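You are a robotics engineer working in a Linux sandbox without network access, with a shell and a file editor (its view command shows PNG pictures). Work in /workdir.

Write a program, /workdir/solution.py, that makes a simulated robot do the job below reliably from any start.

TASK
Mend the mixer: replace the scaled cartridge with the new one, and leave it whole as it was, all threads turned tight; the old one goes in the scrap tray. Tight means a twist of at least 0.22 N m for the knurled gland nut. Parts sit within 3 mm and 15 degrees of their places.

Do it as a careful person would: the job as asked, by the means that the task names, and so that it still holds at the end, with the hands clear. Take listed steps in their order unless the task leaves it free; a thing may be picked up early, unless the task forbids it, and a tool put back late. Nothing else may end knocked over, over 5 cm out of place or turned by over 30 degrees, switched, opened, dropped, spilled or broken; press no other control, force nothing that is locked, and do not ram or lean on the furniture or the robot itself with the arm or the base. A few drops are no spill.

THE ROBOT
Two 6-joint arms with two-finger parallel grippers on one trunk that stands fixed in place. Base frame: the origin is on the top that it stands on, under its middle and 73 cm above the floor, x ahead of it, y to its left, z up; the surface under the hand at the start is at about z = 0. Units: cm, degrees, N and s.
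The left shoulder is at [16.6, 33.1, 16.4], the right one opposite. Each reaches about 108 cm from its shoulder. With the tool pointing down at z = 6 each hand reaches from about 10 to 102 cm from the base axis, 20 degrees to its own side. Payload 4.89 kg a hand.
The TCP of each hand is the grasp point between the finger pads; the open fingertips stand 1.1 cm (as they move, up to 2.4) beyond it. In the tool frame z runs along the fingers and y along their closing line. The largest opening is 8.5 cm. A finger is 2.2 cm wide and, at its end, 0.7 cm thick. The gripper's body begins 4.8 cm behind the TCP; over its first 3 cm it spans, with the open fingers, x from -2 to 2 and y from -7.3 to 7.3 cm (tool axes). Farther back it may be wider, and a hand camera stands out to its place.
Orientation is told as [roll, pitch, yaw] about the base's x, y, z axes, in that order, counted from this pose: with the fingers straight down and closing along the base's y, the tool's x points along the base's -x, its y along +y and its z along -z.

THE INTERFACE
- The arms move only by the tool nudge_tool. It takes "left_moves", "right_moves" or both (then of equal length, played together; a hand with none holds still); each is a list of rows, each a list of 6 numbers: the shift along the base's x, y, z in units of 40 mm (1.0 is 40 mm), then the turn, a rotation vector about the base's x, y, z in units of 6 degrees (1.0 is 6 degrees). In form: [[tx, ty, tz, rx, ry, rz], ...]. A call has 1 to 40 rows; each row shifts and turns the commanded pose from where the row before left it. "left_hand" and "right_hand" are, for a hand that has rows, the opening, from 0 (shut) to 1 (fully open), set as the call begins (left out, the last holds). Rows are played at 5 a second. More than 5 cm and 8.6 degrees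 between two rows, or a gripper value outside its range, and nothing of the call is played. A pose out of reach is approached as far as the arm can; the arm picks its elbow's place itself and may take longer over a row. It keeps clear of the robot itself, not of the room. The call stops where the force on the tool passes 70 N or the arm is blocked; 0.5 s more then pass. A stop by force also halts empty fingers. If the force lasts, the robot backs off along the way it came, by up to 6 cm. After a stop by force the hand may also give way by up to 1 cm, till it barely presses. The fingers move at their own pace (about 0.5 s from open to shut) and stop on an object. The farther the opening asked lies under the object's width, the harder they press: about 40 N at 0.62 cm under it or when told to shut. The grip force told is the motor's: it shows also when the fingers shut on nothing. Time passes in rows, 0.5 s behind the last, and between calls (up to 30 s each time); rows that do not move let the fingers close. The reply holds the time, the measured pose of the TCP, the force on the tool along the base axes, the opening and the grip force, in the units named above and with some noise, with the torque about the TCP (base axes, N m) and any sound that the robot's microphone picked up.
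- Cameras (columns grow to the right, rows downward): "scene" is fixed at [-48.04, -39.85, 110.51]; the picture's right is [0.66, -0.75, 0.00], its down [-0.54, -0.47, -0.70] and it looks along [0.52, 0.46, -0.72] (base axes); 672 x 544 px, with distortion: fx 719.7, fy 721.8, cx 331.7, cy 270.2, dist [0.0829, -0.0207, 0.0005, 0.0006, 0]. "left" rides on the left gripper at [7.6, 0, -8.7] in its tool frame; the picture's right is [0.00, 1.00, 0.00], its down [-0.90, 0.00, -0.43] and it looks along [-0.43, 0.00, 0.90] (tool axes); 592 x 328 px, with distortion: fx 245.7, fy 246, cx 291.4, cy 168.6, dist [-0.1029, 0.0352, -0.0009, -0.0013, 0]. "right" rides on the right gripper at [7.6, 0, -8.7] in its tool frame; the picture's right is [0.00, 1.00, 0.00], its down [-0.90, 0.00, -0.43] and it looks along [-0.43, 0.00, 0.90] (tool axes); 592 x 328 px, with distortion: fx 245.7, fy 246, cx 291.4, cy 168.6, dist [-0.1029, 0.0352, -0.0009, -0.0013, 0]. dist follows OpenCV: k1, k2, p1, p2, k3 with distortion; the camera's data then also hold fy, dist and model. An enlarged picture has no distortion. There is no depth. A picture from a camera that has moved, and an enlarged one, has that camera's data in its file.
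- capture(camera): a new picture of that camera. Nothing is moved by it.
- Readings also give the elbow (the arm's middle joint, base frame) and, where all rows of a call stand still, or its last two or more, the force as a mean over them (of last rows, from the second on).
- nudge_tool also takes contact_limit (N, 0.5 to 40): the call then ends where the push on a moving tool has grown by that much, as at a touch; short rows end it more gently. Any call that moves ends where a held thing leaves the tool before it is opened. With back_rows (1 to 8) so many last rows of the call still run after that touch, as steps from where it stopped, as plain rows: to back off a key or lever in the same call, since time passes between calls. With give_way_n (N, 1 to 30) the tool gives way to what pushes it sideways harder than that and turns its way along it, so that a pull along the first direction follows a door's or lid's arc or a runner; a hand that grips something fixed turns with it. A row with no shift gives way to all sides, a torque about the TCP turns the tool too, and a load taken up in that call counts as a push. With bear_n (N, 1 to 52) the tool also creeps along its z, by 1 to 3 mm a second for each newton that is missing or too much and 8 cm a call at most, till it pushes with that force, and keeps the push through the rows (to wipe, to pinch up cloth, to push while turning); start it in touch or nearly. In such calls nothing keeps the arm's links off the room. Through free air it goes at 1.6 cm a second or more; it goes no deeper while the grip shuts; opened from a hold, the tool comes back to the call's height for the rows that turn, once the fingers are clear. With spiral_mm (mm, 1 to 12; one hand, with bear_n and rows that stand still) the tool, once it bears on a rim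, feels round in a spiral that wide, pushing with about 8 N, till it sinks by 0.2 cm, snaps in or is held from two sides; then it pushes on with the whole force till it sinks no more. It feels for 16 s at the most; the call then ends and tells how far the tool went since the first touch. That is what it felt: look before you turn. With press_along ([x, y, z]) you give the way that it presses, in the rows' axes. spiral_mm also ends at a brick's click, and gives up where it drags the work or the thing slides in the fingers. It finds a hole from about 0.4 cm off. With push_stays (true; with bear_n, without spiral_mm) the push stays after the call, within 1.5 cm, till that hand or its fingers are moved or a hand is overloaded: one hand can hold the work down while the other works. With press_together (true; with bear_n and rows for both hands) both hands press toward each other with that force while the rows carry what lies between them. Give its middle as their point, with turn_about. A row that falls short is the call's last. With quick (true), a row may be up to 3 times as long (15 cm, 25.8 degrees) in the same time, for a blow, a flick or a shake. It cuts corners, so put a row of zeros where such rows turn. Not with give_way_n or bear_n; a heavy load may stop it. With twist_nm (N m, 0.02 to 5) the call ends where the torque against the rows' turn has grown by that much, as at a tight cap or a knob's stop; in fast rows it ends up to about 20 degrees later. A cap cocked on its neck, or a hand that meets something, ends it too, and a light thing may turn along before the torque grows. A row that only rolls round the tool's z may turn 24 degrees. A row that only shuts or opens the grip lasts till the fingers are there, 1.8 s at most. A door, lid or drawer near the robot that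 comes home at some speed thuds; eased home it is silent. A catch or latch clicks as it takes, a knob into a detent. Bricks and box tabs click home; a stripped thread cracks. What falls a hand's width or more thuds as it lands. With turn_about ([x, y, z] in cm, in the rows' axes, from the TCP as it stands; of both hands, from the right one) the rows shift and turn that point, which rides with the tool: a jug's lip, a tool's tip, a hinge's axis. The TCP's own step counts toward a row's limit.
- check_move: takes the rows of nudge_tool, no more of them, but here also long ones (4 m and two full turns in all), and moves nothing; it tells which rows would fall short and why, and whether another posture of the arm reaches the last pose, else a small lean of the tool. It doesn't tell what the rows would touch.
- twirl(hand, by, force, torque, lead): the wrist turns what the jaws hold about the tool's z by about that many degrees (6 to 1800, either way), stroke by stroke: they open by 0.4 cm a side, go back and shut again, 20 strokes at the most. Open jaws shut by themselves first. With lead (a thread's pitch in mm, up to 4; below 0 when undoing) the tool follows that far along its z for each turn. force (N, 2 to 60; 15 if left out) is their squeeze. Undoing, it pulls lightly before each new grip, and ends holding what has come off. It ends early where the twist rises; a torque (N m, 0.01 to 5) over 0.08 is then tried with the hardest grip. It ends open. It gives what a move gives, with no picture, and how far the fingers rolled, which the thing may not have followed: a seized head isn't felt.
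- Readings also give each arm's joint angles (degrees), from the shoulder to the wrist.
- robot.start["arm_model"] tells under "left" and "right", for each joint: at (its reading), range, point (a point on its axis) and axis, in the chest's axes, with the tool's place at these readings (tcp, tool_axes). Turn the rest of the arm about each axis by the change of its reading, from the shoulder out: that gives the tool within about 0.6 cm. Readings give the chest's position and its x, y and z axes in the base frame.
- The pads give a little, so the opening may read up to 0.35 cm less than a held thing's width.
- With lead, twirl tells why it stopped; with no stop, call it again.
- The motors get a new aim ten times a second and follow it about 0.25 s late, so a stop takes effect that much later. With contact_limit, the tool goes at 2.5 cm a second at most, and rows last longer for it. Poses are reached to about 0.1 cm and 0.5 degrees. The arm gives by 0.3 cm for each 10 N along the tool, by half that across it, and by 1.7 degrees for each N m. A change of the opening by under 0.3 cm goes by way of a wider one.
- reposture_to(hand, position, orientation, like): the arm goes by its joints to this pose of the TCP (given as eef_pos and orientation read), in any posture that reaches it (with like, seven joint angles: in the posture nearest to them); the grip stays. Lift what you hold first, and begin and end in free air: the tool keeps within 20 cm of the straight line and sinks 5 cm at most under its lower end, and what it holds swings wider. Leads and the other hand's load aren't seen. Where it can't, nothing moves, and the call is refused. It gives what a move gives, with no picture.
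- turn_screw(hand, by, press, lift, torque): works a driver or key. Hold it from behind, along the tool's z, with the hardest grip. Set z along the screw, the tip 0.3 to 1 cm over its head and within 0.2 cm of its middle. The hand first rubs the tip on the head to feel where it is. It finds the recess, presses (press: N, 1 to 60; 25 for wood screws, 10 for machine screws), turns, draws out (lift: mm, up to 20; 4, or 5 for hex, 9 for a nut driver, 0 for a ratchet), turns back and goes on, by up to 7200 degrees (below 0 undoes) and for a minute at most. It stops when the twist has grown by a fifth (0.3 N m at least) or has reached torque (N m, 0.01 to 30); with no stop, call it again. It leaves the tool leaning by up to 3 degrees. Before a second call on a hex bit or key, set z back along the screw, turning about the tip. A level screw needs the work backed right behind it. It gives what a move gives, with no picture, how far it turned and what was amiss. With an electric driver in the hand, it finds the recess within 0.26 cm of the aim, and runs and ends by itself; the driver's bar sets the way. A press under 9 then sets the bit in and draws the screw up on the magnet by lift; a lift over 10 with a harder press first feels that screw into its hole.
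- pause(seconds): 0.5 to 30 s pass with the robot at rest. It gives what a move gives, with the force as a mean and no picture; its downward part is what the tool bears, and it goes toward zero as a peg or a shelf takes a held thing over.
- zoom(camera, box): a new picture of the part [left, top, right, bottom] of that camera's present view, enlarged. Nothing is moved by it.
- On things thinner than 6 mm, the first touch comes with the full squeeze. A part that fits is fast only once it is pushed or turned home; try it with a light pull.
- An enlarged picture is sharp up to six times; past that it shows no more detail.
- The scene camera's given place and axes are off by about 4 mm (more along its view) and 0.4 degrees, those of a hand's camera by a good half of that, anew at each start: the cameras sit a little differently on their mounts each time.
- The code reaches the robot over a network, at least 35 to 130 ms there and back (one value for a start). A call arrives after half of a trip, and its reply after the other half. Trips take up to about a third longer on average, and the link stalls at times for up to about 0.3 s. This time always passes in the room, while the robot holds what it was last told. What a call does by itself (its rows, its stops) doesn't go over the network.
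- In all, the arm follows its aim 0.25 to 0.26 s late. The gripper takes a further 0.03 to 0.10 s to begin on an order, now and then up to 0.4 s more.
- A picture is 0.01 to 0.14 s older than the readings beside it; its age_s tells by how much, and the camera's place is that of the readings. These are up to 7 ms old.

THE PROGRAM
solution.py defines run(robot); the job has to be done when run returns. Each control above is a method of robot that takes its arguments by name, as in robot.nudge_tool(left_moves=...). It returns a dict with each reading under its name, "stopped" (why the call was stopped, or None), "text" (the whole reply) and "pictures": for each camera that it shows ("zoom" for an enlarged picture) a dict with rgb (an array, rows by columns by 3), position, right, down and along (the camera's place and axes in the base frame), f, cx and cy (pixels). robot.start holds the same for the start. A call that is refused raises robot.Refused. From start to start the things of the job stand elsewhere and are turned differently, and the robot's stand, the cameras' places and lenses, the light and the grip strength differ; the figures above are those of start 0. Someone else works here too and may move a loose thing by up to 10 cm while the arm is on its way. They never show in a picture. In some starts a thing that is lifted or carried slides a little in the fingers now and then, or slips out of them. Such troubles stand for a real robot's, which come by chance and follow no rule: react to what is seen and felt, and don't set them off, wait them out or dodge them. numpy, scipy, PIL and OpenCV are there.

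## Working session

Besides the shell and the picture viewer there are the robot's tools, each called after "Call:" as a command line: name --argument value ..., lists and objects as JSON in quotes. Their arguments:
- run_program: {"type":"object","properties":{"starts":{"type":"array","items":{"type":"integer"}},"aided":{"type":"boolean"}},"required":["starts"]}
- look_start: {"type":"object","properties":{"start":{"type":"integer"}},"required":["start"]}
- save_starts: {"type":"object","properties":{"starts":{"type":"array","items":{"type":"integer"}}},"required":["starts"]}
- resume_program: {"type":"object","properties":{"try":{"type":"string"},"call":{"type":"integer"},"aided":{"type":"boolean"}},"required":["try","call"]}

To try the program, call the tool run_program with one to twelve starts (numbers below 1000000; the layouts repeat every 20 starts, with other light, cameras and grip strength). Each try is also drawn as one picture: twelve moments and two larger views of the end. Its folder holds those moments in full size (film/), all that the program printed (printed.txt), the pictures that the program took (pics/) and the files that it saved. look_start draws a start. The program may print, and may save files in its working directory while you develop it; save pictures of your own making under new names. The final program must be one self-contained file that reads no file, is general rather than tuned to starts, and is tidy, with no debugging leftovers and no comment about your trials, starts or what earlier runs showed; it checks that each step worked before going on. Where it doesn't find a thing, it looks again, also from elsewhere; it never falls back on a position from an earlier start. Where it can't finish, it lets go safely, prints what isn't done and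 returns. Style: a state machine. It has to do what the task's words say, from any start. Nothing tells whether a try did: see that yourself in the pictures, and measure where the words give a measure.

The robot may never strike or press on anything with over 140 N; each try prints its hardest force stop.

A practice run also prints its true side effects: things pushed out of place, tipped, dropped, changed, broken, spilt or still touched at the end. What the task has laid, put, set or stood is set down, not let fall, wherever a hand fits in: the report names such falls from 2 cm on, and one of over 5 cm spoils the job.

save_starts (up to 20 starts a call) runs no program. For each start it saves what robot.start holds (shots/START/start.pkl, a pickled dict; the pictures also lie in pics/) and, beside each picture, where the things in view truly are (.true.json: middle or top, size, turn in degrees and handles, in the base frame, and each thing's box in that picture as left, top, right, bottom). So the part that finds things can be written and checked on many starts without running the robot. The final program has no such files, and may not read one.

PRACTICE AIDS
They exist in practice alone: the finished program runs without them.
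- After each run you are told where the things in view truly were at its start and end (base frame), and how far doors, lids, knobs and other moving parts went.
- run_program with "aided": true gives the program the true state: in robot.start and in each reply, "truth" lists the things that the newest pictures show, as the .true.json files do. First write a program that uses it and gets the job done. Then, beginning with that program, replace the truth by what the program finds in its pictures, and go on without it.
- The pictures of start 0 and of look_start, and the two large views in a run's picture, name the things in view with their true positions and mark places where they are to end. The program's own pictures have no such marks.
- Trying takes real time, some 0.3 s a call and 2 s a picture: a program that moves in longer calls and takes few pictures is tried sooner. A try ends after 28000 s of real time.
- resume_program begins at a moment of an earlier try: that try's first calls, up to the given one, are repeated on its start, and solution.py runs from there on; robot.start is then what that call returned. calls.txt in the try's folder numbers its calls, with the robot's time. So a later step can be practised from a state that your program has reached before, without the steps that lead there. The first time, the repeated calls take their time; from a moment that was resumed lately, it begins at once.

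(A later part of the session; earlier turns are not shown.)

```bash
cd /workdir; cat src/50_job* | head -420
```

```text
# ---------------------------------------------------------------- the job

State = Enum('State', 'STOW SURVEY MEASURE SEARCH APPROACH MAKE_WAY GRIP UNSCREW LIFT SET_DOWN INSERT SCREW TIGHTEN '
                      'PRESS RELEASE CHECK RECOVER RETIRE DONE')
Goal = Enum('Goal', {'TABLE': 'standing on the table', 'TRAY': 'in the scrap tray', 'MIXER': 'fitted to the mixer'})

ERRANDS = [(NEW, Goal.TABLE), *((kind, Goal.TABLE) for kind in (LEVER, DOME, NUT, RING)), (OLD, Goal.TRAY),
           *((kind, Goal.MIXER) for kind in (NEW, RING, NUT, DOME, LEVER))]
TRIES = 14              # how often a state may be entered for one errand
TRAVEL_HEIGHTS = (16, 21, 26, 32, 40)
LOOKOUTS = [((34, -18, 38), 0), ((30, -18, 38), 180), ((30, 6, 38), 180), ((30, 28, 38), 180), ((30, 22, 38), 0)]
PLATE_LOOKOUTS = [((0, 0, 26), 0), ((0, 0, 17), -60), ((0, -3, 15.5), 60), ((0, 0, 17), 150), ((0, 0, 16), 0)]
THREAD = 7 * 360        # more than the gland nut ever needs to be turned
TIGHT = .22             # the twist at which it is tight (N m)


def lookouts(attempt):
    """Stances from which the whole table is seen; other ones at each attempt."""
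    shift = 0 if attempt == 1 else 6 * towards(100 * attempt) + 6 * UP
    return [Stance(np.add(position, shift), yaw + 20 * (attempt - 1)) for position, yaw in LOOKOUTS]


class Job:
    """The state machine. Each state is the method of that name, which gives the next state."""

    def __init__(self, robot):
        self.robot, self.arm = robot, Arm(robot, 'right')
        self.errands, self.visits = list(ERRANDS), Counter()
        self.views, self.room = [], None
        self.grasp, self.missed = None, []
        self.held = None        # the pose of the held part in the tool frame
        self.fast = False       # whether the part just placed was felt to go home

    def run(self):
        state = State.STOW
        try:
            while state is not State.DONE:
                self.visits[state] += 1
                if self.visits[state] > TRIES:
                    raise Stuck(f'step {state.name} failed {TRIES} times')
                try:
                    state = getattr(self, state.name.lower())()
                except Slipped:
                    state = State.RECOVER
            print('Done: the mixer is whole with its new cartridge, and the scaled one is in the tray.')
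        except (Stuck, self.robot.Refused) as reason:
            self.give_up(reason)

    @property
    def kind(self):
        return self.errands[0][0]

    @property
    def goal(self):
        return self.errands[0][1]

    @property
    def pose(self):
        """Where the errand's part is."""
        return self.room.parts.get(self.kind) if self.held is None else self.arm.pose @ self.held

    @property
    def over_seat(self):
        return self.pose[2, 3] - self.kind.seat

    # ------------------------------------------------------------ states

    def stow(self):
        """The left arm is not needed: it swings up and aside, so that the right one reaches everything."""
        left = Arm(self.robot, 'left')
        for arm in (left, self.arm):
            arm.move(arm.stance.at(42), opening=WIDEST)
        for heading in np.linspace(left.heading(left.stance), 160, 5):
            left.move(Stance(left.base + 17 * towards(heading) + WRIST_OFFSET * towards(heading - 90) + 70 * UP, 90))
        return State.SURVEY

    def survey(self):
        self.arm.move(self.arm.stance.above(38))
        for stance in map(self.arm.unwound, lookouts(self.visits[State.SURVEY])):
            if self.arm.reaches(stance):
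                self.arm.move(stance)
                self.views.append(self.arm.look())
        if not self.views:
            return State.SURVEY
        self.arm.camera.table = table_tint(self.views)
        bare = find_bare(self.views)
        things = find_plate(self.views, bare), find_tray(self.views), find_leaflet(bare)
        if any(thing is None for thing in things):
            return State.SURVEY
        self.room = Room(bare, *things)
        return State.MEASURE

    def measure(self):
        """Looks at the mixer from several sides, which tells both its exact place and the camera's."""
        room, sightings, agreeing = self.room, [], 0
        room.parts = {kind: room.seat(kind) for kind in (DOME, LEVER)}
        for offset, yaw in PLATE_LOOKOUTS:
            if self.go(Stance(room.mixer[:3, 3] + offset, yaw)):
                view = self.arm.look_at(apply(room.mixer, 4 * UP), 8.5)
                if not sightings:
                    room.mixer = face_spout(room.mixer, view)
                sightings += sight_marks(view, room.mixer)
                self.arm.camera.mount, room.mixer, agreeing = calibrate(sightings, room.mixer)
                room.parts = {kind: room.seat(kind) for kind in (OLD, RING, NUT, DOME, LEVER)}
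        return State.SEARCH if agreeing >= 12 else State.SURVEY

    def search(self):
        """Looks for the part around where it last was, then everywhere, till it is sure of it."""
        attempt, fits = self.visits[State.SEARCH], []
        near = (self.room.mixer if self.pose is None else self.pose)[:3, 3]
        yaws = self.arm.stance.yaw + 40 * (attempt - 1) + np.array([0, 150])
        stances = [Stance(at_height(near, 24), yaw) for yaw in yaws] + lookouts(attempt)
        for fit in itertools.chain(self.scan_perches(near, 6, yaws[0]), self.scan_table(near, stances),
                                   self.scan_perches(near, math.inf, yaws[1])):
            fits.append(fit)
            if fit[1] >= SURE:
                break
        pose, score = best(fits)
        if score < SEEN:
            return State.SEARCH
        self.room.parts[self.kind] = pose
        return self.judge()

    def approach(self):
        """Brings the open hand just over the part, and makes sure on the way that it is still there."""
        for self.grasp in self.grasps():
            if self.go(self.grasp.stance.raised(7), WIDEST, then=self.grasp.stance):
                break
        else:
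            return State.MAKE_WAY
        hover = apply(self.pose, self.kind.shape.points)[:, 2].max() + 3.4
        for height in (self.arm.stance.height, hover):
            if height < self.arm.stance.height:
                self.arm.move(self.grasp.stance.at(height), .8, opening=self.grasp.opening)
            if not self.see():
                print(f'The {self.kind.name} is not seen where it was.')
                self.missed.append(self.grasp)
                return State.SEARCH
            grasps = [grasp for grasp in self.all_grasps(self.pose) if grasp.distance(self.grasp) < 1]
            if not grasps:
                return State.APPROACH
            self.grasp = min(grasps, key=self.grasp.distance)
        return State.GRIP

    def make_way(self):
        """The part can't be taken as it lies: puts in an errand that moves a neighbour of it away."""
        errands = self.errands
        for other in self.room.neighbours(self.kind):
            put_back = [(OLD, Goal.TRAY)] if other is OLD else []
            self.errands = [(other, Goal.TABLE), errands[0], *put_back, *errands[1:]]
            if self.grasps():
                return State.APPROACH
        self.errands = errands
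        return State.SEARCH

    def grip(self):
        arm, grasp = self.arm, self.grasp
        arm.move(grasp.stance.at(arm.stance.height), .3, opening=grasp.opening)
        arm.move(grasp.stance, .3, contact_limit=6)
        low = grasp.stance.height - arm.position[2]
        if low > .05:       # the fingertips reach further as they shut, and must not meet the table
            arm.move(arm.stance.raised(low), .3)
        if low > -.4:
            if arm.shut() and self.gripping():
                self.held = inverse(arm.pose) @ self.pose
                threaded = self.kind is NUT and grasp.direct and self.room.on_mixer(self.pose) and self.over_seat < 1.2
                return State.UNSCREW if threaded else State.LIFT
            arm.set_opening(grasp.opening)
        self.missed.append(grasp)
        arm.move(arm.stance.raised(6), 1.)
        return State.SEARCH

    def unscrew(self):
        """Turns the nut back in long strokes till it follows a light pull."""
        arm = self.arm
        least, most = self.stroke()
        for _ in range(math.ceil(THREAD / (most - least))):
            self.regrip(least)
            arm.roll(most - least, twist_nm=1.2)
            if not arm.move(arm.stance.raised(.7), .1, contact_limit=6):
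                return State.LIFT
        raise Stuck("the gland nut doesn't come off")

    def lift(self):
        arm = self.arm
        arm.move(arm.stance.raised(1.5), .3)
        arm.move(arm.stance.at(TRAVEL_HEIGHTS[0]), 1.5)
        ready = self.see_held() and self.grasp.direct and angle_between(self.pose[:3, 2], UP) < 6
        return State.INSERT if ready and self.goal is Goal.MIXER else State.SET_DOWN

    def set_down(self):
        arm, room = self.arm, self.room
        scrapping = self.goal is Goal.TRAY and self.grasp.direct
        place = self.go_to_tray() if scrapping else self.go_to_bare_place()
        if place is None:
            return State.SET_DOWN
        self.see_held()
        stance = self.stance_for(place, self.held)
        if not arm.reaches(stance):
            return State.SET_DOWN
        arm.move(stance.raised(2), 1.5)
        if scrapping and not self.tray_below():
            return State.SET_DOWN
        if not arm.move(stance.raised(.6), .3, contact_limit=5):
            arm.move(stance.raised(-1.5), .12, contact_limit=4)
        self.check_grip()
        if arm.position[2] > stance.height + 1:
            room.rule_out(place[:3, 3])
            return State.SET_DOWN
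        self.held, self.fast = inverse(arm.pose) @ place, scrapping
        return State.RELEASE

    def insert(self):
        arm, kind, seat = self.arm, self.kind, self.room.seat(self.kind)
        entry = (6.9 if kind is NEW else 11.) - kind.seat
        rest = .5 if kind is NUT else 0.
        for yaw in YAWS if not kind.period else range(0, 360, kind.period):
            place = seat @ frame(rotation=turn('z', yaw))
            stance = self.stance_for(place, self.held)
            fit = self.has_room(stance, [self.room.leaflet_solid()])
            if fit and self.go(stance.at(TRAVEL_HEIGHTS[0]), then=stance):
                break
        else:
            return State.SET_DOWN
        for height in (entry + 1, entry):
            if not self.see_held():
                return State.SET_DOWN
            arm.move(self.stance_for(place, self.held).raised(height), .3)
        arm.move(self.stance_for(place, self.held).raised(-.3), .15, contact_limit=5)
        self.see_held()
        if self.over_seat > rest + 1:
            arm.bear(10, spiral_mm=3)
        if kind.period and self.over_seat > .3:
            arm.bear(8, [[0, 0, 0, 0, 0, angle / 6] for angle in [2] * 5 + [-2] * 10 + [2] * 5])
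        if self.over_seat > rest + .3:
            arm.bear(10, spiral_mm=3)
        self.check_grip()
        if self.over_seat > rest + 1:
            self.grasp = replace(self.grasp, direct=False)
            return State.LIFT
        return State.SCREW if kind is NUT else State.PRESS

    def screw(self):
        """Runs the nut down in long strokes till it resists."""
        arm = self.arm
        least, most = self.stroke()
        for _ in range(math.ceil(THREAD / (most - least)) + 1):
            if arm.roll(least - arm.stance.yaw, twist_nm=TIGHT / 2):
                self.regrip((least + most) / 2)
                return State.TIGHTEN
            self.regrip(most)
        return State.RELEASE

    def tighten(self):
        """Turns on in small steps till the twist is well over what is asked, or the fingers slip at more than that."""
        twists = []
        for _ in range(16):
            self.arm.roll(-2.5)
            twists.append(self.arm.mean_twist())
            self.fast = max(twists) > 1.2 * TIGHT
            if twists[-1] > 1.6 * TIGHT or self.fast and twists[-1] < max(twists) / 2:
                break
        print(f'The gland nut took a twist of {max(twists):.2f} N m.')
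        return State.RELEASE if self.fast else State.SCREW

    def press(self):
        self.arm.bear(18 if self.kind in (DOME, LEVER) else 8, [Arm.STILL] * 8)
        self.fast = self.over_seat < .3
        return State.RELEASE

    def release(self):
        self.room.parts[self.kind], self.held, self.missed = self.pose, None, []
        self.arm.set_opening(self.grasp.opening)
        self.arm.move(self.arm.stance.raised(6), 1.5)
        return State.CHECK

    def check(self):
        return self.judge() if upright(self.pose) and self.see() else State.SEARCH

    def recover(self):
        """The part has slipped: lowers it if it still hangs by an end, and takes it to be somewhere below."""
        arm, room = self.arm, self.room
        print(f'The {self.kind.name} slipped from the fingers.')
        fall = max((self.over_seat if room.on_mixer(self.pose) else self.pose[2, 3]) - 3, 0)
        room.parts[self.kind], self.held, self.fast = frame(-fall * UP) @ self.pose, None, False
        low = arm.stance.eased().at(min(arm.stance.height, 3))
        if arm.opening > .2 and arm.squeeze > 8 and self.has_room(low, [room.leaflet_solid()]):
            arm.move(low, .3, contact_limit=4)
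        arm.set_opening(self.grasp.opening)
        arm.move(arm.stance.above(TRAVEL_HEIGHTS[0]).eased(), 1.5)
        arm.wait(2)
        return State.SEARCH

    def retire(self):
        self.arm.move(self.arm.stance.above(30).eased(), opening=WIDEST)
        return State.DONE

    def give_up(self, reason):
        """Sets down what is held, takes the hand away, and tells what is left to do."""
        arm, steps = self.arm, []
        if self.held is not None:
            if self.over_seat > 1 or not self.room.on_mixer(self.pose):
                steps += [self.go_to_bare_place, lambda: arm.move(arm.stance.at(1), .3, contact_limit=5)]
            steps.append(lambda: arm.set_opening(self.grasp.opening))
        print(f'Gave up: {reason}.')
        for step in steps + [self.retire]:
            try:
                step()
            except (Slipped, Stuck, self.robot.Refused) as trouble:
                print(f'While letting go: {trouble}.')
        undone = '; '.join(f'{kind.name} {goal.value}' for kind, goal in self.errands)
        print(f'Not done: {undone or "hands clear"}.')

    # ------------------------------------------------------------ looking and judging

    def scan_table(self, near, stances):
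        """The best fit of the part on table, plate or tray from each stance."""
        kind, room = self.kind, self.room
        for stance in stances:
            if self.go(stance, WIDEST):
                points = sorted(patches(kind, self.arm.look(), room), key=lambda point: apart(point, near))[:5]
                yield best([find_resting(kind, point, self.arm.look_at(point, 5), room) for point in points])

    def scan_perches(self, near, reach, yaw):
        """The fits of the part on the mixer and on the loose parts within some reach, each from close by."""
        kind, room = self.kind, self.room
        perches = [(apply(room.mixer, 8 * UP), None)] if self.pose is not None else []
        perches += [(middle(other, room.parts[other]), other) for other in room.loose(but=kind)]
        for point, other in sorted(perches, key=lambda perch: apart(perch[0], near)):
            if apart(point, near) < reach and self.go(Stance(at_height(point, 18), yaw), WIDEST):
                view = self.arm.look_at(point, 5)
                yield find_on_part(kind, other, view, room) if other else find_on_mixer(kind, view, room)

    def judge(self):
        """Goes on to the next errand if the part is where this one wants it."""
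        kind, room, pose = self.kind, self.room, self.pose
        if self.goal is Goal.TABLE:
            done = upright(pose) and not (room.on_mixer(pose) or room.in_tray(pose[:3, 3]) or room.neighbours(kind))
        elif self.goal is Goal.TRAY:    # what fell in is taken up and set down, unless the hand can't get at it
            done = room.in_tray(middle(kind, pose)) and (self.fast or self.visits[State.APPROACH] > TRIES / 2)
        else:
            snapped = kind is not DOME or self.arm.sounds[-1:] == ['snap']
            askew = kind.period and abs(wrap(bearing(pose[:3, 0]) - bearing(room.mixer[:3, 0]), kind.period)) > 10
            done = self.fast and snapped and room.on_mixer(pose) and abs(self.over_seat) < .5 and not askew
        self.fast = False
        if done:
            self.errands.pop(0)
            self.visits.clear()
            self.missed.clear()
        return State.APPROACH if self.errands else State.RETIRE

    def see(self):
        """Looks whether the part is still about where it was, and notes exactly where."""
        kind, room, point = self.kind, self.room, middle(self.kind, self.pose)
        view = self.arm.look_at(point, 4.5)
        if room.on_mixer(self.pose):
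            pose, score = find_on_mixer(kind, view, room)
            if abs(pose[2, 3] - kind.seat) < .35 and pose[2, 2] > .99:
                pose = frame(room.seat(kind)[:3, 3], turn('z', bearing((pose if kind.period else self.pose)[:3, 0])))
        else:
            pose, score = refit(kind, self.pose, view, 1.5, [(BODY, room.mixer)])
            if score < SURE or pose[2, 2] < .999:
                other = find_resting(kind, point, view, room)
                if other[1] > score + DOUBT * (score > SEEN):
                    pose, score = other
        if score > SEEN - .05:
            room.parts[kind] = pose
        return score > SEEN - .05

    def gripping(self):
        return abs(self.arm.opening - self.grasp.width) < .5 and self.arm.squeeze > 8

    def check_grip(self):
        if self.arm.opening < self.grasp.width / 2 or self.arm.squeeze < 8:
            raise Slipped

    def see_held(self):
        """Looks how the part sits in the fingers now."""
        self.check_grip()
        pose, score = find_in_hand(self.kind, self.pose, self.arm.look_at(apply(self.arm.pose, UP), 3.6))
        if score > .3:
            self.held = inverse(self.arm.pose) @ pose
        return score > .3

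    def tray_below(self):
        view = self.arm.look()
        floor = apply(self.room.tray, grid(np.arange(-4, 4.1, .5), np.arange(-3, 3.1, .5)) + TRAY_FLOOR * UP)
        return self.all_coloured(view, 'red', floor.reshape(-1, 3))

    def all_coloured(self, view, colour, points):
        """Whether the points that the hand and the held part don't hide have a colour, all but a few."""
        hidden = Solid(self.pose, self.kind.shape.points).shadow(view, 8)
        points = points[view.shows(points) & (sample(hidden, view.project(points)) == 0)]
        return len(points) < 20 or share([view], colour, points).mean() > .96

    # ------------------------------------------------------------ planning

    def stance_for(self, pose, held):
        """The stance in which a part that is held so has that pose, as nearly as the fingers' level line allows."""
        tool = pose @ inverse(held)
        stance = Stance(np.zeros(3), bearing(tool[:3, 1]) - 90, math.degrees(math.asin(tool[2, 0])))
        return self.arm.unwound(Stance(pose[:3, 3] - apply(stance.pose, held[:3, 3]), stance.yaw, stance.pitch))

    def clearance(self, stances, solids, opening):
        balls = [self.arm.balls(stance, opening) for stance in stances]
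        if self.held is not None:
            points = apply(self.held, self.kind.shape.points[::40])
            balls += [(apply(stance.pose, points), np.zeros(len(points))) for stance in stances]
        middles, radii = (np.concatenate(column) for column in zip(*balls))
        return min((solid.distance(middles) - radii).min() for solid in solids)

    def has_room(self, stance, solids, margin=1.):
        return self.arm.allows(stance) and self.clearance([stance], solids, self.grasp.opening) > margin

    def go(self, goal, opening=None, then=None):
        """Goes up, across and down to a stance, if that is free and in reach, and so is a further one."""
        arm, goal = self.arm, self.arm.unwound(goal)
        solids, width = self.room.things(but=self.kind if self.held is not None else None), opening or arm.opening
        if self.clearance([goal], solids, width) < 0:
            return False
```

```bash
cd /workdir; sed -n 420,530p src/50_job.py; cat src/33_room.py; cat dev/mkresume.py; cat dev/harness.py; cat dev/res.py | head -50
```

```text
            return False
        for height in TRAVEL_HEIGHTS:
            up, over = arm.stance.above(height).eased(), goal.above(height)
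            gap = self.clearance(up.way_through([over.eased(), over], 2, 12), solids, width)
            if gap > 1.5 and arm.reaches(up, over.eased(), over, goal, then or goal):
                if up.height > arm.stance.height + .3 or up.pitch < arm.stance.pitch:
                    arm.move(up, 2.5)
                arm.move(over, via=[over.eased()], opening=opening)
                if over.height > goal.height:
                    arm.move(goal, 2.5)
                return True
        return False

    def all_grasps(self, pose):
        grasps = list(direct_grasps(self.kind, pose)) if upright(pose) else []
        if not grasps or not self.room.on_mixer(pose):
            grasps += other_grasps(self.kind, pose)
        return [replace(grasp, stance=self.arm.unwound(grasp.stance)) for grasp in grasps]

    def grasps(self):
        """The ways to take the part that leave the hand room, the best first; last those that brush the leaflet."""
        leaflet, *others = self.room.things(but=self.kind)
        if self.room.on_mixer(self.pose):
            others = [self.room.wall]
        costs = {}
        for grasp in self.all_grasps(self.pose):
            soft, hard = (self.clearance([grasp.stance], solids, grasp.opening) for solids in ([leaflet], others))
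            if soft > -1.2 and hard > -.2 and self.arm.allows(grasp.stance):
                misses = sum(grasp.distance(other) < 1.5 for other in self.missed)
                costs[grasp] = grasp.cost - min(soft, hard, 1.5) + misses + 3 * (soft < -.2)
        return sorted(costs, key=costs.get)

    def handy(self, place, solids):
        """Whether the part could well be taken from a place again."""
        stances = (grasp.stance for grasp in self.all_grasps(place) if grasp.cost < DETOUR)
        stances = (stance for stance in stances if self.has_room(stance, solids, 2) and self.arm.allows(stance.at(24)))
        return any(self.arm.reaches(stance.at(24), stance) for stance in itertools.islice(stances, 2))

    def bare_places(self, solids):
        """Free points of the table; first those near the mixer and well within the arm's reach."""
        room, base, mixer = self.room, self.arm.base, self.room.mixer[:3, 3]
        points = MAP[::4, ::4][cv2.distanceTransform(np.uint8(room.bare), cv2.DIST_L2, 5)[::4, ::4] * CELL > 5]
        points = points[np.min([solid.distance(points) for solid in solids], 0) > 6.5]
        points = [point for point in points if min(apart(point, base * (abs(k), k, 0)) for k in (-1, 0, 1)) > 22]
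        return sorted(points, key=lambda point: apart(point, mixer) + 2 * max(abs(apart(point, base) - 52), 16))

    def go_to_bare_place(self):
        """Takes the held part over a free place, and gives its pose there; None if the place turns out to be taken."""
        solids, yaws = self.room.things(but=self.kind), sorted(range(-150, 181, 30), key=abs)
        for choosy, point, yaw in itertools.product((True, False), self.bare_places(solids), yaws):
            place = put_down(self.kind, turn('z', yaw) @ self.grasp.resting, point, 0)
            stance = self.stance_for(place, self.held)
            fit = self.has_room(stance, solids, 3 if choosy else 1.5) and (not choosy or self.handy(place, solids))
            if fit and self.go(stance.at(TRAVEL_HEIGHTS[0]), then=stance):
                around = point + grid(*[np.arange(-3.5, 3.6, .5)] * 2).reshape(-1, 3)
                if self.all_coloured(self.arm.look(), 'table', around):
                    return place
                self.room.rule_out(point)
                return None
        raise Stuck('there is no free place on the table')

    def go_to_tray(self):
        """Takes the held part over the tray, and gives its pose in it; None if the tray is not where it was."""
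        room, kind = self.room, self.kind
        for yaw in YAWS:
            place = put_down(kind, turn('z', yaw) @ self.grasp.resting, room.tray[:3, 3], TRAY_FLOOR)
            stance = self.stance_for(place, self.held)
            if self.has_room(stance, room.things(but=kind), .3) and self.go(stance.at(22), then=stance):
                break
        tray = find_tray([self.arm.look()])
        for stance in lookouts(self.visits[State.SET_DOWN]):
            if tray is None and self.go(stance):
                tray = find_tray([self.arm.look()])
        if tray is not None:
            moved, room.tray = apart(tray[:3, 3], room.tray[:3, 3]), tray
            if moved < 1.5 and apart(self.pose[:3, 3], place[:3, 3]) < 1.5:
                return place

    def stroke(self):
        """The least and the greatest yaw between which the hand can turn freely on the mixer."""
        arm, room = self.arm, self.room
        low = Stance(at_height(room.mixer[:3, 3], NUT.seat + NUT.hold))
        solids = [room.leaflet_solid(), *map(room.solid, room.loose())]
        yaws = arm.heading(low) + np.arange(-160, 161, 20)
        runs = itertools.groupby(yaws, lambda yaw: self.has_room(low.turned_to(yaw), solids, 0))
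        longest = max((list(run) for free, run in runs if free), key=len, default=[])
        if len(longest) < 5:
            raise Stuck('there is no room to turn the gland nut')
        return longest[0], longest[-1]

    def regrip(self, yaw):
        """Takes the nut anew, at another yaw."""
        arm = self.arm
        foot = self.room.seat(NUT)[:3, 3] + .2 * UP
        arm.set_opening(self.grasp.opening)
        arm.roll(yaw - arm.stance.yaw)
        arm.move(Stance(foot + NUT.hold * UP, yaw), .3)
        arm.set_opening(0)
        self.check_grip()
        self.held = inverse(arm.pose) @ frame(foot, turn('z', yaw) @ self.grasp.resting)


def run(robot):
    Job(robot).run()
# ---------------------------------------------------------------- the room

PLATE, TRAY, LEAFLET = (10., 14., .8), (12., 10., 2.5), (19.3, 42., 26.5)
TRAY_FLOOR = .4
CELL = .5
MAP = grid(np.arange(-5, 72, CELL), np.arange(-55, 58, CELL))


class Solid:
    """The convex hull of something that stands on the table."""
    WAYS = np.array([turn('ZY', around, -up)[:, 0] for around in range(0, 360, 15) for up in (0, 20, 45, 70, 90)])

    def __init__(self, pose, points):
        self.points = apply(pose, points)
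        self.ways = self.WAYS @ turn('z', bearing(pose[:3, 0])).T
        self.extent = (self.points @ self.ways.T).max(0)

    def distance(self, points):
        return (points @ self.ways.T - self.extent).max(-1)

    def shadow(self, view, border=0):
        """A mask of what it hides in a picture."""
        mask = np.zeros(view.size[::-1], np.uint8)
        pixels = view.project(self.points[(self.points - view.eye) @ view.axes[:, 2] > 1])
        if len(pixels):
            cv2.fillConvexPoly(mask, cv2.convexHull(np.int32(pixels)), 1)
        return cv2.dilate(mask, np.ones((2 * border + 1,) * 2))


def block(size):
    return corners((-size[0] / 2, -size[1] / 2, 0), (size[0] / 2, size[1] / 2, size[2]))


def beyond(pose, size, points):
    """How far points lie outside a rectangle on the table; below 0 inside it."""
    return (np.abs(apply(inverse(pose), points)) - np.divide(size, 2))[..., :2].max(-1)


class Room:
    """Where things were last seen, and where the table is bare."""

    def __init__(self, bare, mixer, tray, leaflet):
        self.bare, self.mixer, self.tray, self.leaflet = bare, mixer, tray, leaflet
        self.parts = {}
        far_edge = MAP[bare.sum(1) > 20, 0, 0].max()
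        self.wall = Solid(frame((far_edge + 50, 0, 0)), block((100, 300, 200)))

    def seat(self, kind):
        return self.mixer @ frame(kind.seat * UP)

    def on_mixer(self, pose):
        return apart(pose[:3, 3], self.mixer[:3, 3]) < 2.5 and pose[2, 3] > 3.4

    def in_tray(self, point):
        return beyond(self.tray, TRAY, point) < -.3

    def loose(self, but=None):
        """The parts that are off the mixer."""
        return [kind for kind, pose in self.parts.items() if kind is not but and not self.on_mixer(pose)]

    def neighbours(self, kind):
        """The loose parts that leave a finger little room beside a part, the nearest first."""
        points = apply(self.parts[kind], kind.shape.points[::10])
        gaps = {other: self.solid(other).distance(points).min() for other in self.loose(but=kind)}
        return sorted((other for other in gaps if gaps[other] < 2.5), key=gaps.get)

    def level(self, point):
        """The height at which something rests there."""
        return PLATE[2] if beyond(self.mixer, PLATE, point) < 0 else TRAY_FLOOR if self.in_tray(point) else 0.

    def rule_out(self, point):
        """Notes that the table is not bare round a point."""
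        self.bare[np.linalg.norm(MAP - at_height(point, 0), axis=-1) < 3] = 0

    def solid(self, kind):
        return Solid(self.parts[kind], kind.shape.points)

    def leaflet_solid(self):
        tent = block(LEAFLET)
        tent[tent[:, 2] > 0, 0] = 0
        return Solid(self.leaflet, tent)

    def tall_things(self, but=None):
        fixed = [self.leaflet_solid(), Solid(self.mixer, np.r_[prism(2.5, 5), prism(1.7, 6.4)]),
                 Solid(self.mixer, corners((-9.6, -.9, 2.5), (0, .9, 4.5))), Solid(frame(), prism(4.5, 12))]
        return fixed + [self.solid(kind) for kind in self.parts if kind is not but]

    def things(self, but=None):
        rim = [Solid(self.tray, corners(low, (6, 5, TRAY[2])) * flip)
               for low in ((5.6, -5, 0), (-6, 4.6, 0)) for flip in ((1, 1, 1), (-1, -1, 1))]
        return [*self.tall_things(but), *rim, Solid(self.mixer, block(PLATE)), self.wall]


# mkresume.py RUN CALL FIRST LAST STATE  -> dev/res.py
import sys,glob,pickle,base64,zlib,os
run,call,first,last,state=sys.argv[1:6]
fs=[f for f in glob.glob('/workdir/runs/%s/*.pkl'%run) if int(os.path.basename(f).split('_')[0])<=int(call)]
p=pickle.load(open(max(fs,key=lambda f:int(os.path.basename(f).split('_')[0])),'rb'))
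st=pickle.load(open('/workdir/shots/%s/start.pkl'%run.split('start')[1],'rb'))
lens={k:v for k,v in st['pictures']['right'].items() if k!='rgb'}
R=dict(start={k:v for k,v in st.items() if k not in('pictures','truth')},lens=lens,room=p['room'],mount=p['mount'],table=p['table'],first=int(first),last=int(last),state=state)
open('/workdir/dev/res.py','w').write('\n_RESUME = %r\n'%base64.b64encode(zlib.compress(pickle.dumps(R))))


# ---- development harness (not part of the final program) ----
import pickle as _pk, time as _tm, builtins as _bi, traceback as _tb
_DROP = globals().get('_DROP'); _RESUME = globals().get('_RESUME')
class _Spy:
    def __init__(s, robot):
        s._r = robot; s.start = robot.start; s.Refused = robot.Refused; s.n = 0; s.cost = {}; s.tag = ''; s.log = open('log.txt', 'w'); s.last = robot.start; s.truth = {}; s.hook = None
    def say(s, *a, loud=False):
        s.log.write('## ' + ' '.join(map(str, a)) + '\n'); s.log.flush()
        if loud: _bi.print('[%d]' % s.n, *a)
    def __getattr__(s, name):
        f = getattr(s._r, name)
        def g(**k):
            if s.hook: k = s.hook(name, k) or k
            t0 = _tm.time(); r = f(**k); s.n += 1; dt = _tm.time() - t0
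            key = name + ('' if name != 'check_move' or 'every row' in r['text'] else '_no'); s.cost[key] = s.cost.get(key, 0) + 1
            if 'right_eef_pos' in r: s.last = r
            kk = {a.replace('right_', ''): (len(b) if 'moves' in a else (round(float(b), 2) if isinstance(b, float) else b)) for a, b in k.items()}
            h = 'left' if 'left_moves' in k and 'right_moves' not in k else 'right'
            if r.get('pictures'):
                s.truth = {t['name']: t for t in r.get('truth') or [] if 'centre' in t}
                for key, p in r['pictures'].items():
                    q = dict(p); q['rgb'] = cv2.imencode('.png', p['rgb'])[1]
                    q['state'] = {a: b for a, b in s.last.items() if a not in ('pictures', 'text', 'arm_model', 'truth')}
                    q['truth'] = r.get('truth'); q['camera'] = k.get('camera'); q['tag'] = s.tag
                    j = s.job; q['mount'] = j.arm.camera.mount; q['table'] = j.arm.camera.table; q['held'] = j.held
                    if j.room: q['room'] = dict(mixer=j.room.mixer, tray=j.room.tray, leaflet=j.room.leaflet, bare=np.uint8(j.room.bare), parts={a.name: b for a, b in j.room.parts.items()})
                    _pk.dump(q, open('%03d_%s.pkl' % (s.n, s.tag), 'wb'))
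                s.log.write('%d %s %s\n' % (s.n, name, s.tag))
            elif name == 'check_move':
                if 'every row' not in r['text']: s.log.write('   check %s\n' % r['text'][:160].replace('\n', ' '))
            else:
                extra = [l for l in r['text'].split('\n') if not l.startswith(('t:', 'left_', 'right_', 'chest', 'right joints', 'left joints'))]
                s.log.write('%d %s %s t=%s p=%s o=%s F=%s T=%s w=%s gf=%s %s\n' % (s.n, name[:5], str(kk).replace("'", ''), r['t'], r[h+'_eef_pos'], r[h+'_orientation'], r[h+'_contact_force'], r[h+'_ft_torque'][2], r[h+'_width'], r[h+'_gripper_force'],
                    ' | '.join(extra).replace("the force on the tool changed by as much as was asked; the commanded pose now lies on the row's line, as far along as the tool got", 'CONTACT')))
            s.log.flush()
            return r
        return g
def run(robot):
    spy = _Spy(robot); G = globals(); np.set_printoptions(precision=2, suppress=True, linewidth=200)
    G['print'] = lambda *a: spy.say(*a, loud=True)
    if _RESUME:
        import base64, zlib
        R = _pk.loads(zlib.decompress(base64.b64decode(_RESUME))); R['lens']['rgb'] = np.zeros((328, 592, 3), np.uint8)
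        spy.start = {**R['start'], **robot.start, 'pictures': {'right': R['lens']}}; spy.last = spy.start
    job = spy.job = Job(spy); trail = []
    if _RESUME:
        r = R['room']; job.room = Room(np.float32(r['bare']), r['mixer'], r['tray'], r['leaflet'])
        job.room.parts = {k: r['parts'][k.name] for k in (OLD, NEW, RING, NUT, DOME, LEVER) if k.name in r['parts']}
        job.arm.camera.mount, job.arm.camera.table = R['mount'], R['table']
        job.errands = job.errands[R['first']:R['last']]; job.stow = lambda: State[R['state']]
    def short(kind): return kind.name.split()[0 if 'cartridge' in kind.name else -1]
    def state_hook(name):
        f = getattr(job, name)
        def g():
            k = short(job.kind) + '-' + job.goal.name[:3].lower() if job.errands else ''
            spy.tag = name + '_' + k; n = job.visits[State[name.upper()]]
            spy.say(name.upper(), k, n, 't', spy.last['t'])
            if n > 1 or name in ('recover',) or (name == 'search' and k != 'new-tab'): trail.append('%s:%s#%d' % (name[:4], k, spy.n) if name in ('recover', 'search') or n > 3 else name[:2])
            return f()
        setattr(job, name, g)
    for st in State:
        if st.name != 'DONE': state_hook(st.name.lower())
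    def describe(kind, pose):
        if pose is None: return 'None'
        text = 'foot %s tilt %.0f yaw %.0f' % (pose[:3, 3], angle_between(pose[:3, 2], UP), bearing(pose[:3, 0]))
        for name, t in spy.truth.items():
            if short(kind) in name:
                c = apply(pose, (kind.shape.low + kind.shape.high) / 2)
                text += ' | err %s tilt %s dyaw %.0f' % (c - t['centre'], t['tilt'], wrap(bearing(pose[:3, 0]) - t['yaw'] - 90, kind.period or 1))
        return text
    def fit_hook(name):
        f = G[name]
        def g(kind, *a, **k):
            G['_depth'] += 1; t0 = _tm.process_time()
            try: r = f(kind, *a, **k)
            finally: G['_depth'] -= 1
            if not G['_depth']: spy.say('  ', name, short(kind), '%.2f' % r[1], describe(kind, r[0]), '(%.1fs)' % (_tm.process_time() - t0))
            return r
        G[name] = g
    G['_depth'] = 0
    for name in ('refit', 'find_resting', 'find_on_mixer', 'find_in_hand', 'find_on_part'): fit_hook(name)
    cal = G['calibrate']
    def _cal(s, m):
        r = cal(s, m); spy.say('   calibrate', len(s), r[2], r[1][:3, 3], '%.1f' % bearing(r[1][:3, 0])); return r
    G['calibrate'] = _cal
    mt = job.arm.mean_twist
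    def _mt():
        r = mt(); spy.say('   twist %.2f' % r); return r
    job.arm.mean_twist = _mt
    if _DROP: _DROP(spy, job, short)
    t0 = _tm.time()
    try: job.run()
    except Exception: spy.say(_tb.format_exc()[-900:], loud=True)
    finally: spy.say('t', spy.last['t'], 'real', round(_tm.time() - t0), 'extra:', ' '.join(trail), loud=True); spy.say(spy.cost)

_RESUME = b'eJztmw1wFNUdwO/CXUA+JHzUKmUwopWo5LzLB0kwdBcCHs2RtERRkDDp5W6TO+ZyF/b2gECRqCSBzs6guI5irUVxSnEcFTu12qbeqWM7KtrWKTrUNmha6wgoMBWm2gh9u+/t3e7d3uU+Xu5js/9hLrvv/d///X//j7d7MfYaHhp6XCfIDq6MNfoZO81w/OVEP+Pr7qacXDNrYKitDLf2Z0U6HbO41GwyT/ZQHUwbRXW0dfv8i0vXV9eZzAtLK6tNtdULSytqTVXVG6CKj3ZTXsbOuH1eoGbmtcQPpOHwgXkH09bhox0U0Ck3m6r4eQv/UYWUwD/GR28KUNBIxcJSoGa2wB8VSGmL28m4FpfWmqor4EAn7QYAtGg67PdGn9vLlNq9nR6Kd768xlS3sLQq7FtdtfApINUJI7wG2oTytPu2gEVgtgYsspjqwNrqWlONZcNk2t3pkkWl0lQD4lFuWWSyAF8rK02VtaJWwsBAlejImHk3UWDCSlGRsYQjw3+KSpHIoIGYyFjQRFRoLFWmCj40i5B3tTX89nUWU40YGl4jTB6OTVUl8KMK5M8iBKd20YbJDhflZ0pBYNyIuRyGFnoLQlRZJyrZtwqbr7fIorIQhckSPSCObtjAsXqGs+qQsFOlVcpt4MqsZFOvMGUll54+CuQdK1nvr+SFYkuiC1ZYIRqLvaDYmbEFLKwJHt/Py6NW4mXxAo1Q7OXyehb0CW7bx9ZnZ2+3BneJF2iEYiWlzVnJayYv6T74wWS0syyLEu4ZMVUubBO6GnlDlkQzkXeG0MVa8eIOFClxleiKkGQYzPnXfgD8ecpKLr/40upTfVeD8N6F3J4m6wWo3vgRsmieW3b+tb2tVpJ8HsAs2USxM2KaYtTgz1JoEhhNIbMgteHoRxZNj2oauGBXdPjFEYqdImkgPv4owrMU2ogLb8jOjG0mGIKFHYJYyZnoIpKBNX9AU3eIlSlmQFwV9kaagr/DUIaWVwkugxR4Z/NXoNLkHSfo94rbhVFJs0NIIkhvpPl4XSEyZ+PGX5aeGD1KOXuiHkWxl9nprrYun5PyCA8bA19bwlWRnUHV+qwAYiWnA8Cy869Lq/V1oWcVq/UgwjHSIPCUSBKiSKSJLgQPQ+Gyb03ktzBKhnd39kos/FBM0qYSyajybtRH4uhHYhiM3XyNiF6SV4p7rFB0IdzA9bfDbKc0Pd84j29T0K5/Q7lfUQnPPmHa+gyqO2sf0lt2jZXPAZxeyaLppYvRatl00z3CDZg+xS8/bSUXLxPSBiAN9q3ucE3FVkXwrMTL4KsHFrTc/qOnrcSZF8ovv8Nw1Wg1JZseZTUhTgeVp8XRiN6Ni4ZPzW0oh9PoxkrMES8i9Vzs97idsHP2QKHYCYyjO/qxI0an7Cp0ql7G+HyeNmnXBWO6jpC6ERkV9YJzJNOiy+HRSHypAOgK/gThG81lgidSKzqLZ+4VrqQn0ht8410AzfUFOt4jJxJcRbnM+d1frrrozgopd5bhPGQN1T8OWVOanr+aT2sLOIWFx/MS0FkmeArDznoQHleh732MmmT5w8KDHE7fivoyVPEANCOfbhyCW4bM81AaCGScci2L21SErKn+tHb4Kuqmv4IKL77A3eq/N7WmSryaEKeDitPh0bCZUfaOlKvLJukmV1OcaJi/hs9q1w/i9o/yjsk+tST9EwjwTyqvX3hSTQo/WtkrvIGu7h4TeBuhKVNXwMO47TRt7+HYqW00BV5R/AwdcDDcgxxrFDQ5dqLXCVUe5Gy6Pq5B384NcC1cmU1vm9DHubazRifT003xS4o6ark9u+HsBFZfzzU3NzdeAiJ82HQM176n4cq9r50va51uJbfPftb68dc3h4RXhuIVJAemxbZ3bXPt4Hdz7ZTuNQBW73t758rgjiYCkp4lyhvmnhpedGNQWG1w+rZ4Eywu+ew3z0349DRa1Bgsmz7l17/o+ZCAW9s9Pm9ngtWi9sjhc+81tZNBZA1ure8Ab13eFwUYtsixFdzRi8S7Hn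BHzRJ6CwSJv/OGBP+Bx26/Eq4R7ll2z/Wv9R+687fBm70H9YPGJwmEH+QuFLc9smpNUMw9JICvKWwxbXe67eDCaO+k2vzgfe8wfOCCoqB9vi6hKIxd7q0UrbC1wWbo51y75Nl07VbKZe/7s2e1XLx0hui5OKl1xuDtYXfWbXQ2XhypJ9E4cQzpifNDTb5zfSPXkjpFOUsoj8fqwawzfHnGA3kJuLn4zd8f2fmrfxLvOb68rb3mM7n5XguJxoOinjgDf9wUkt+n6eZED2Xv8FBK2Y54ulO3rWJk1Rni/Nplzxx/7K2gzBDZSKJxQtST73QdGb33JUGi9Ubx1NBupykFNx+1DcPKCFikff5jpT5f9uVAEhvqscjYWI3Yjd0hBcHqCW7EDLgKjlBxl8InlJtMExAzoR6nVTxFisUXqTmscdPLreYDoR45g8OqpDJyTRhlDSuh8CN6l1wS6vT4CKEdnVAYmWQRkyuR6sRkNdrD3BPqZO2CzaZY+PlTpRgJI9WQ2VmTsS96pd3xmYyzQa4JMZpUtK8CQpmtzADH5r0Ul0GFt6VcMY4RoOzASZ8QOyI2Y/J2TB8P/1skNlM6HC/f2Aixvc3gPWd0MDg43MInMRnItA11+YaoQJhRleY5YeaFmq+EevkzI2PJNZRM5FyYfluTV4jK/qXguMKSbDOMIgkI0zQwtv6mLvFSlZqj6RNmISCKGUglgfqMALORc8USTWVt+k2YrbKWwaUYVbgwTcLsda64kS6NtsjgmEm3stOSSBbTXZoJYLYQ9Wl+90nP0Qxyn7ak/9VHWJnymhwgZlGi+VSHqACoLkRFQDURKgOqBzEen3oQExCqAzER4DggVAWiRlj4on5C9Z+liRBz7RkuUT1gSr+NLVRRO59+TP5kJt9E9YDY/9wiH0X1gFn+bWlORO18eslvodUryfHFeT9QUXAU0VROGB7MtWuYJDp1ksEce4ZLZMnTyf7MN9euYZIoQjiW7DFVECInlI3m0i2MopRDtfahcCcdzKVb6UuM38oP+IIlVHBcIYPicDY9wyVxCcVr6XAW/cIniXIomyvUFCp5rosSyWAO/BsLUSQs3JNGQaIJJUnMsWe4JIYw3JNqJtSpinAc/JccTTTRRBNNNNFEk/En6n6bU/X7qrrfyFX9pUPdX6tU/dU4AZwKCEejK2zCZOgKFTFptoIkTJGuwAjToCsgwjTpCoIxI7b8J8SAl7+EeODylRAjXd4h4mbLN8Kx4dMIsyljRTgOEHPNFRGNUCMcx4i55orIWBHmD2I2CXMTE42w8AmzedSojFDBYY2w0AhjPR73hOmYzC2iRojDZG4JY/zBbzHXiBph5hZzTRj//6LCZFAj1AixO4TdYN4h4ranEWqEWCRPCLOVRMzmNEKNEJOML8LM90mbsGDKNB8J8SJqhDlBxLpPXhLiTGIGgAWSRI0wLwgz2SgjwKw1Ys4IseFooomqhWO4dtbYbacZP7eDK2NL/A67h3KWOsAI7XZ2Upxrm2uHTdfHuXYOcC1cmU1vM9gM/ZzrpT0Nvff95Nts5+qTwfvnd704o2o4WPz8Y0emTZk6+I+rP/DtXm8hWThODCC9y499NmXe/q9+d/fmkY3rvroxNGvtk2+deLuifvNh25Q/9lfW/+8SL2eIwf28HCcS+36WELyf1k1Tfn+Apkppt7czob/3XL+/+WFgv/4dYvcLm3cFRUvrNjobL47Uk2icEPXE+aEm37m+kWvJeH68c5SXuXHmo/y9rNNj9zpLvQEmoa/LhjZVrz3zOXH4zw8E7nz8/Rhf0Tgh6iXr66NCbL+VnK8Gp68rcQksOGV7dwSEau+B4yfpR1pj3ETjhKiXrJvw5+zk3DR6qM0UndDPNQuO3HLTG6eI+wd27vv06AnimZunL+kZNgy++9zKnwdOmEkOjgebkJ7ru+/X9zqvGNz/5r39fd+Yyf/WLy86tuXkLdftqKJ+eeyGwQuoVKEfk5Lzc5qX2pJkaz19bvgv/zp9hjj06gtT1/cciYkrGidEvdTiWpKUv4EAa+zyBbyJC7W2pPXQQ8Xrie1FzoEnPjkdXLdxyP6duz8MrumsmHlx1TyybM7rs74Bkbr0xVyXrfYu4qcjC3z3lxPEwZO2Ru++V4MHPh96bNq/zYTjxBM3zAXr/vPwF56nPjlNvDzx6PfXt1wTSq4CGHu7RymiE8DNLraoo4rbsxuOTXDtbm5ubuTTJ3zYdMDAnoap7f1zXnmv3/HKwKp9JLTZ4ab9DGebzBo8dv5iCmv0M3aG4tji21YsbWlYyQVM/wdwMJlk'
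```

```bash
cd /workdir; ls runs | tail -30; tail -40 runs/055_start492/printed.txt; sed -n 125,150p runs/055_start492/calls.txt; cat runs/056*/printed.txt | tail -40
```

```text
051_start479
051_start481
051_start482
051_start490
053_start474
054_start482
054_start483
054_start484
054_start485
054_start486
054_start487
054_start488
054_start489
054_start491
054_start493
054_start496
054_start499
055_start430
055_start431
055_start432
055_start433
055_start480
055_start483
055_start488
055_start492
055_start494
055_start495
055_start497
055_start498
056_start492
[59] The lever slipped from the fingers.
[160] Gave up: a place is out of reach.
[185] Not done: lever standing on the table; dome standing on the table; gland nut standing on the table; pressure ring standing on the table; scaled cartridge in the scrap tray; new cartridge fitted to the mixer; pressure ring fitted to the mixer; gland nut fitted to the mixer; dome fitted to the mixer; lever fitted to the mixer.
[185] t 181.1 real 158 extra: reco:lever-tab#59 sear:lever-tab#62 ap gr li se sear:lever-tab#135 ap gr li se
125 109.4 s check_move
126 109.6 s check_move
127 115.3 s nudge_tool
128 115.4 s capture
129 115.6 s zoom
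130 115.9 s check_move
131 118.3 s nudge_tool
132 120.0 s nudge_tool
133 121.4 s nudge_tool
134 122.5 s nudge_tool
135 124.0 s nudge_tool
136 124.1 s check_move
137 125.8 s nudge_tool
138 128.0 s nudge_tool
139 128.2 s capture
140 128.4 s zoom
141 130.1 s zoom
142 131.7 s check_move
143 133.9 s nudge_tool
144 135.2 s nudge_tool
145 135.4 s zoom
146 138.3 s nudge_tool
147 138.4 s zoom
148 140.9 s nudge_tool
149 144.3 s nudge_tool
150 145.9 s nudge_tool
1 -13.6 every row is in reach
1 -11.6 every row is in reach
1 -9 every row is in reach
2 -13.6 every row is in reach
2 -11.6 every row is in reach
2 -9 every row is in reach
9 -13.6 every row is in reach
9 -11.6 every row is in reach
9 -9 every row is in reach
```

```bash
cd /workdir; grep -n "" runs/055_start492/log.txt | sed -n '/^[0-9]*:11[0-9] /,$p' | cut -c1-330 | head -90
```

```text
(no output)
```

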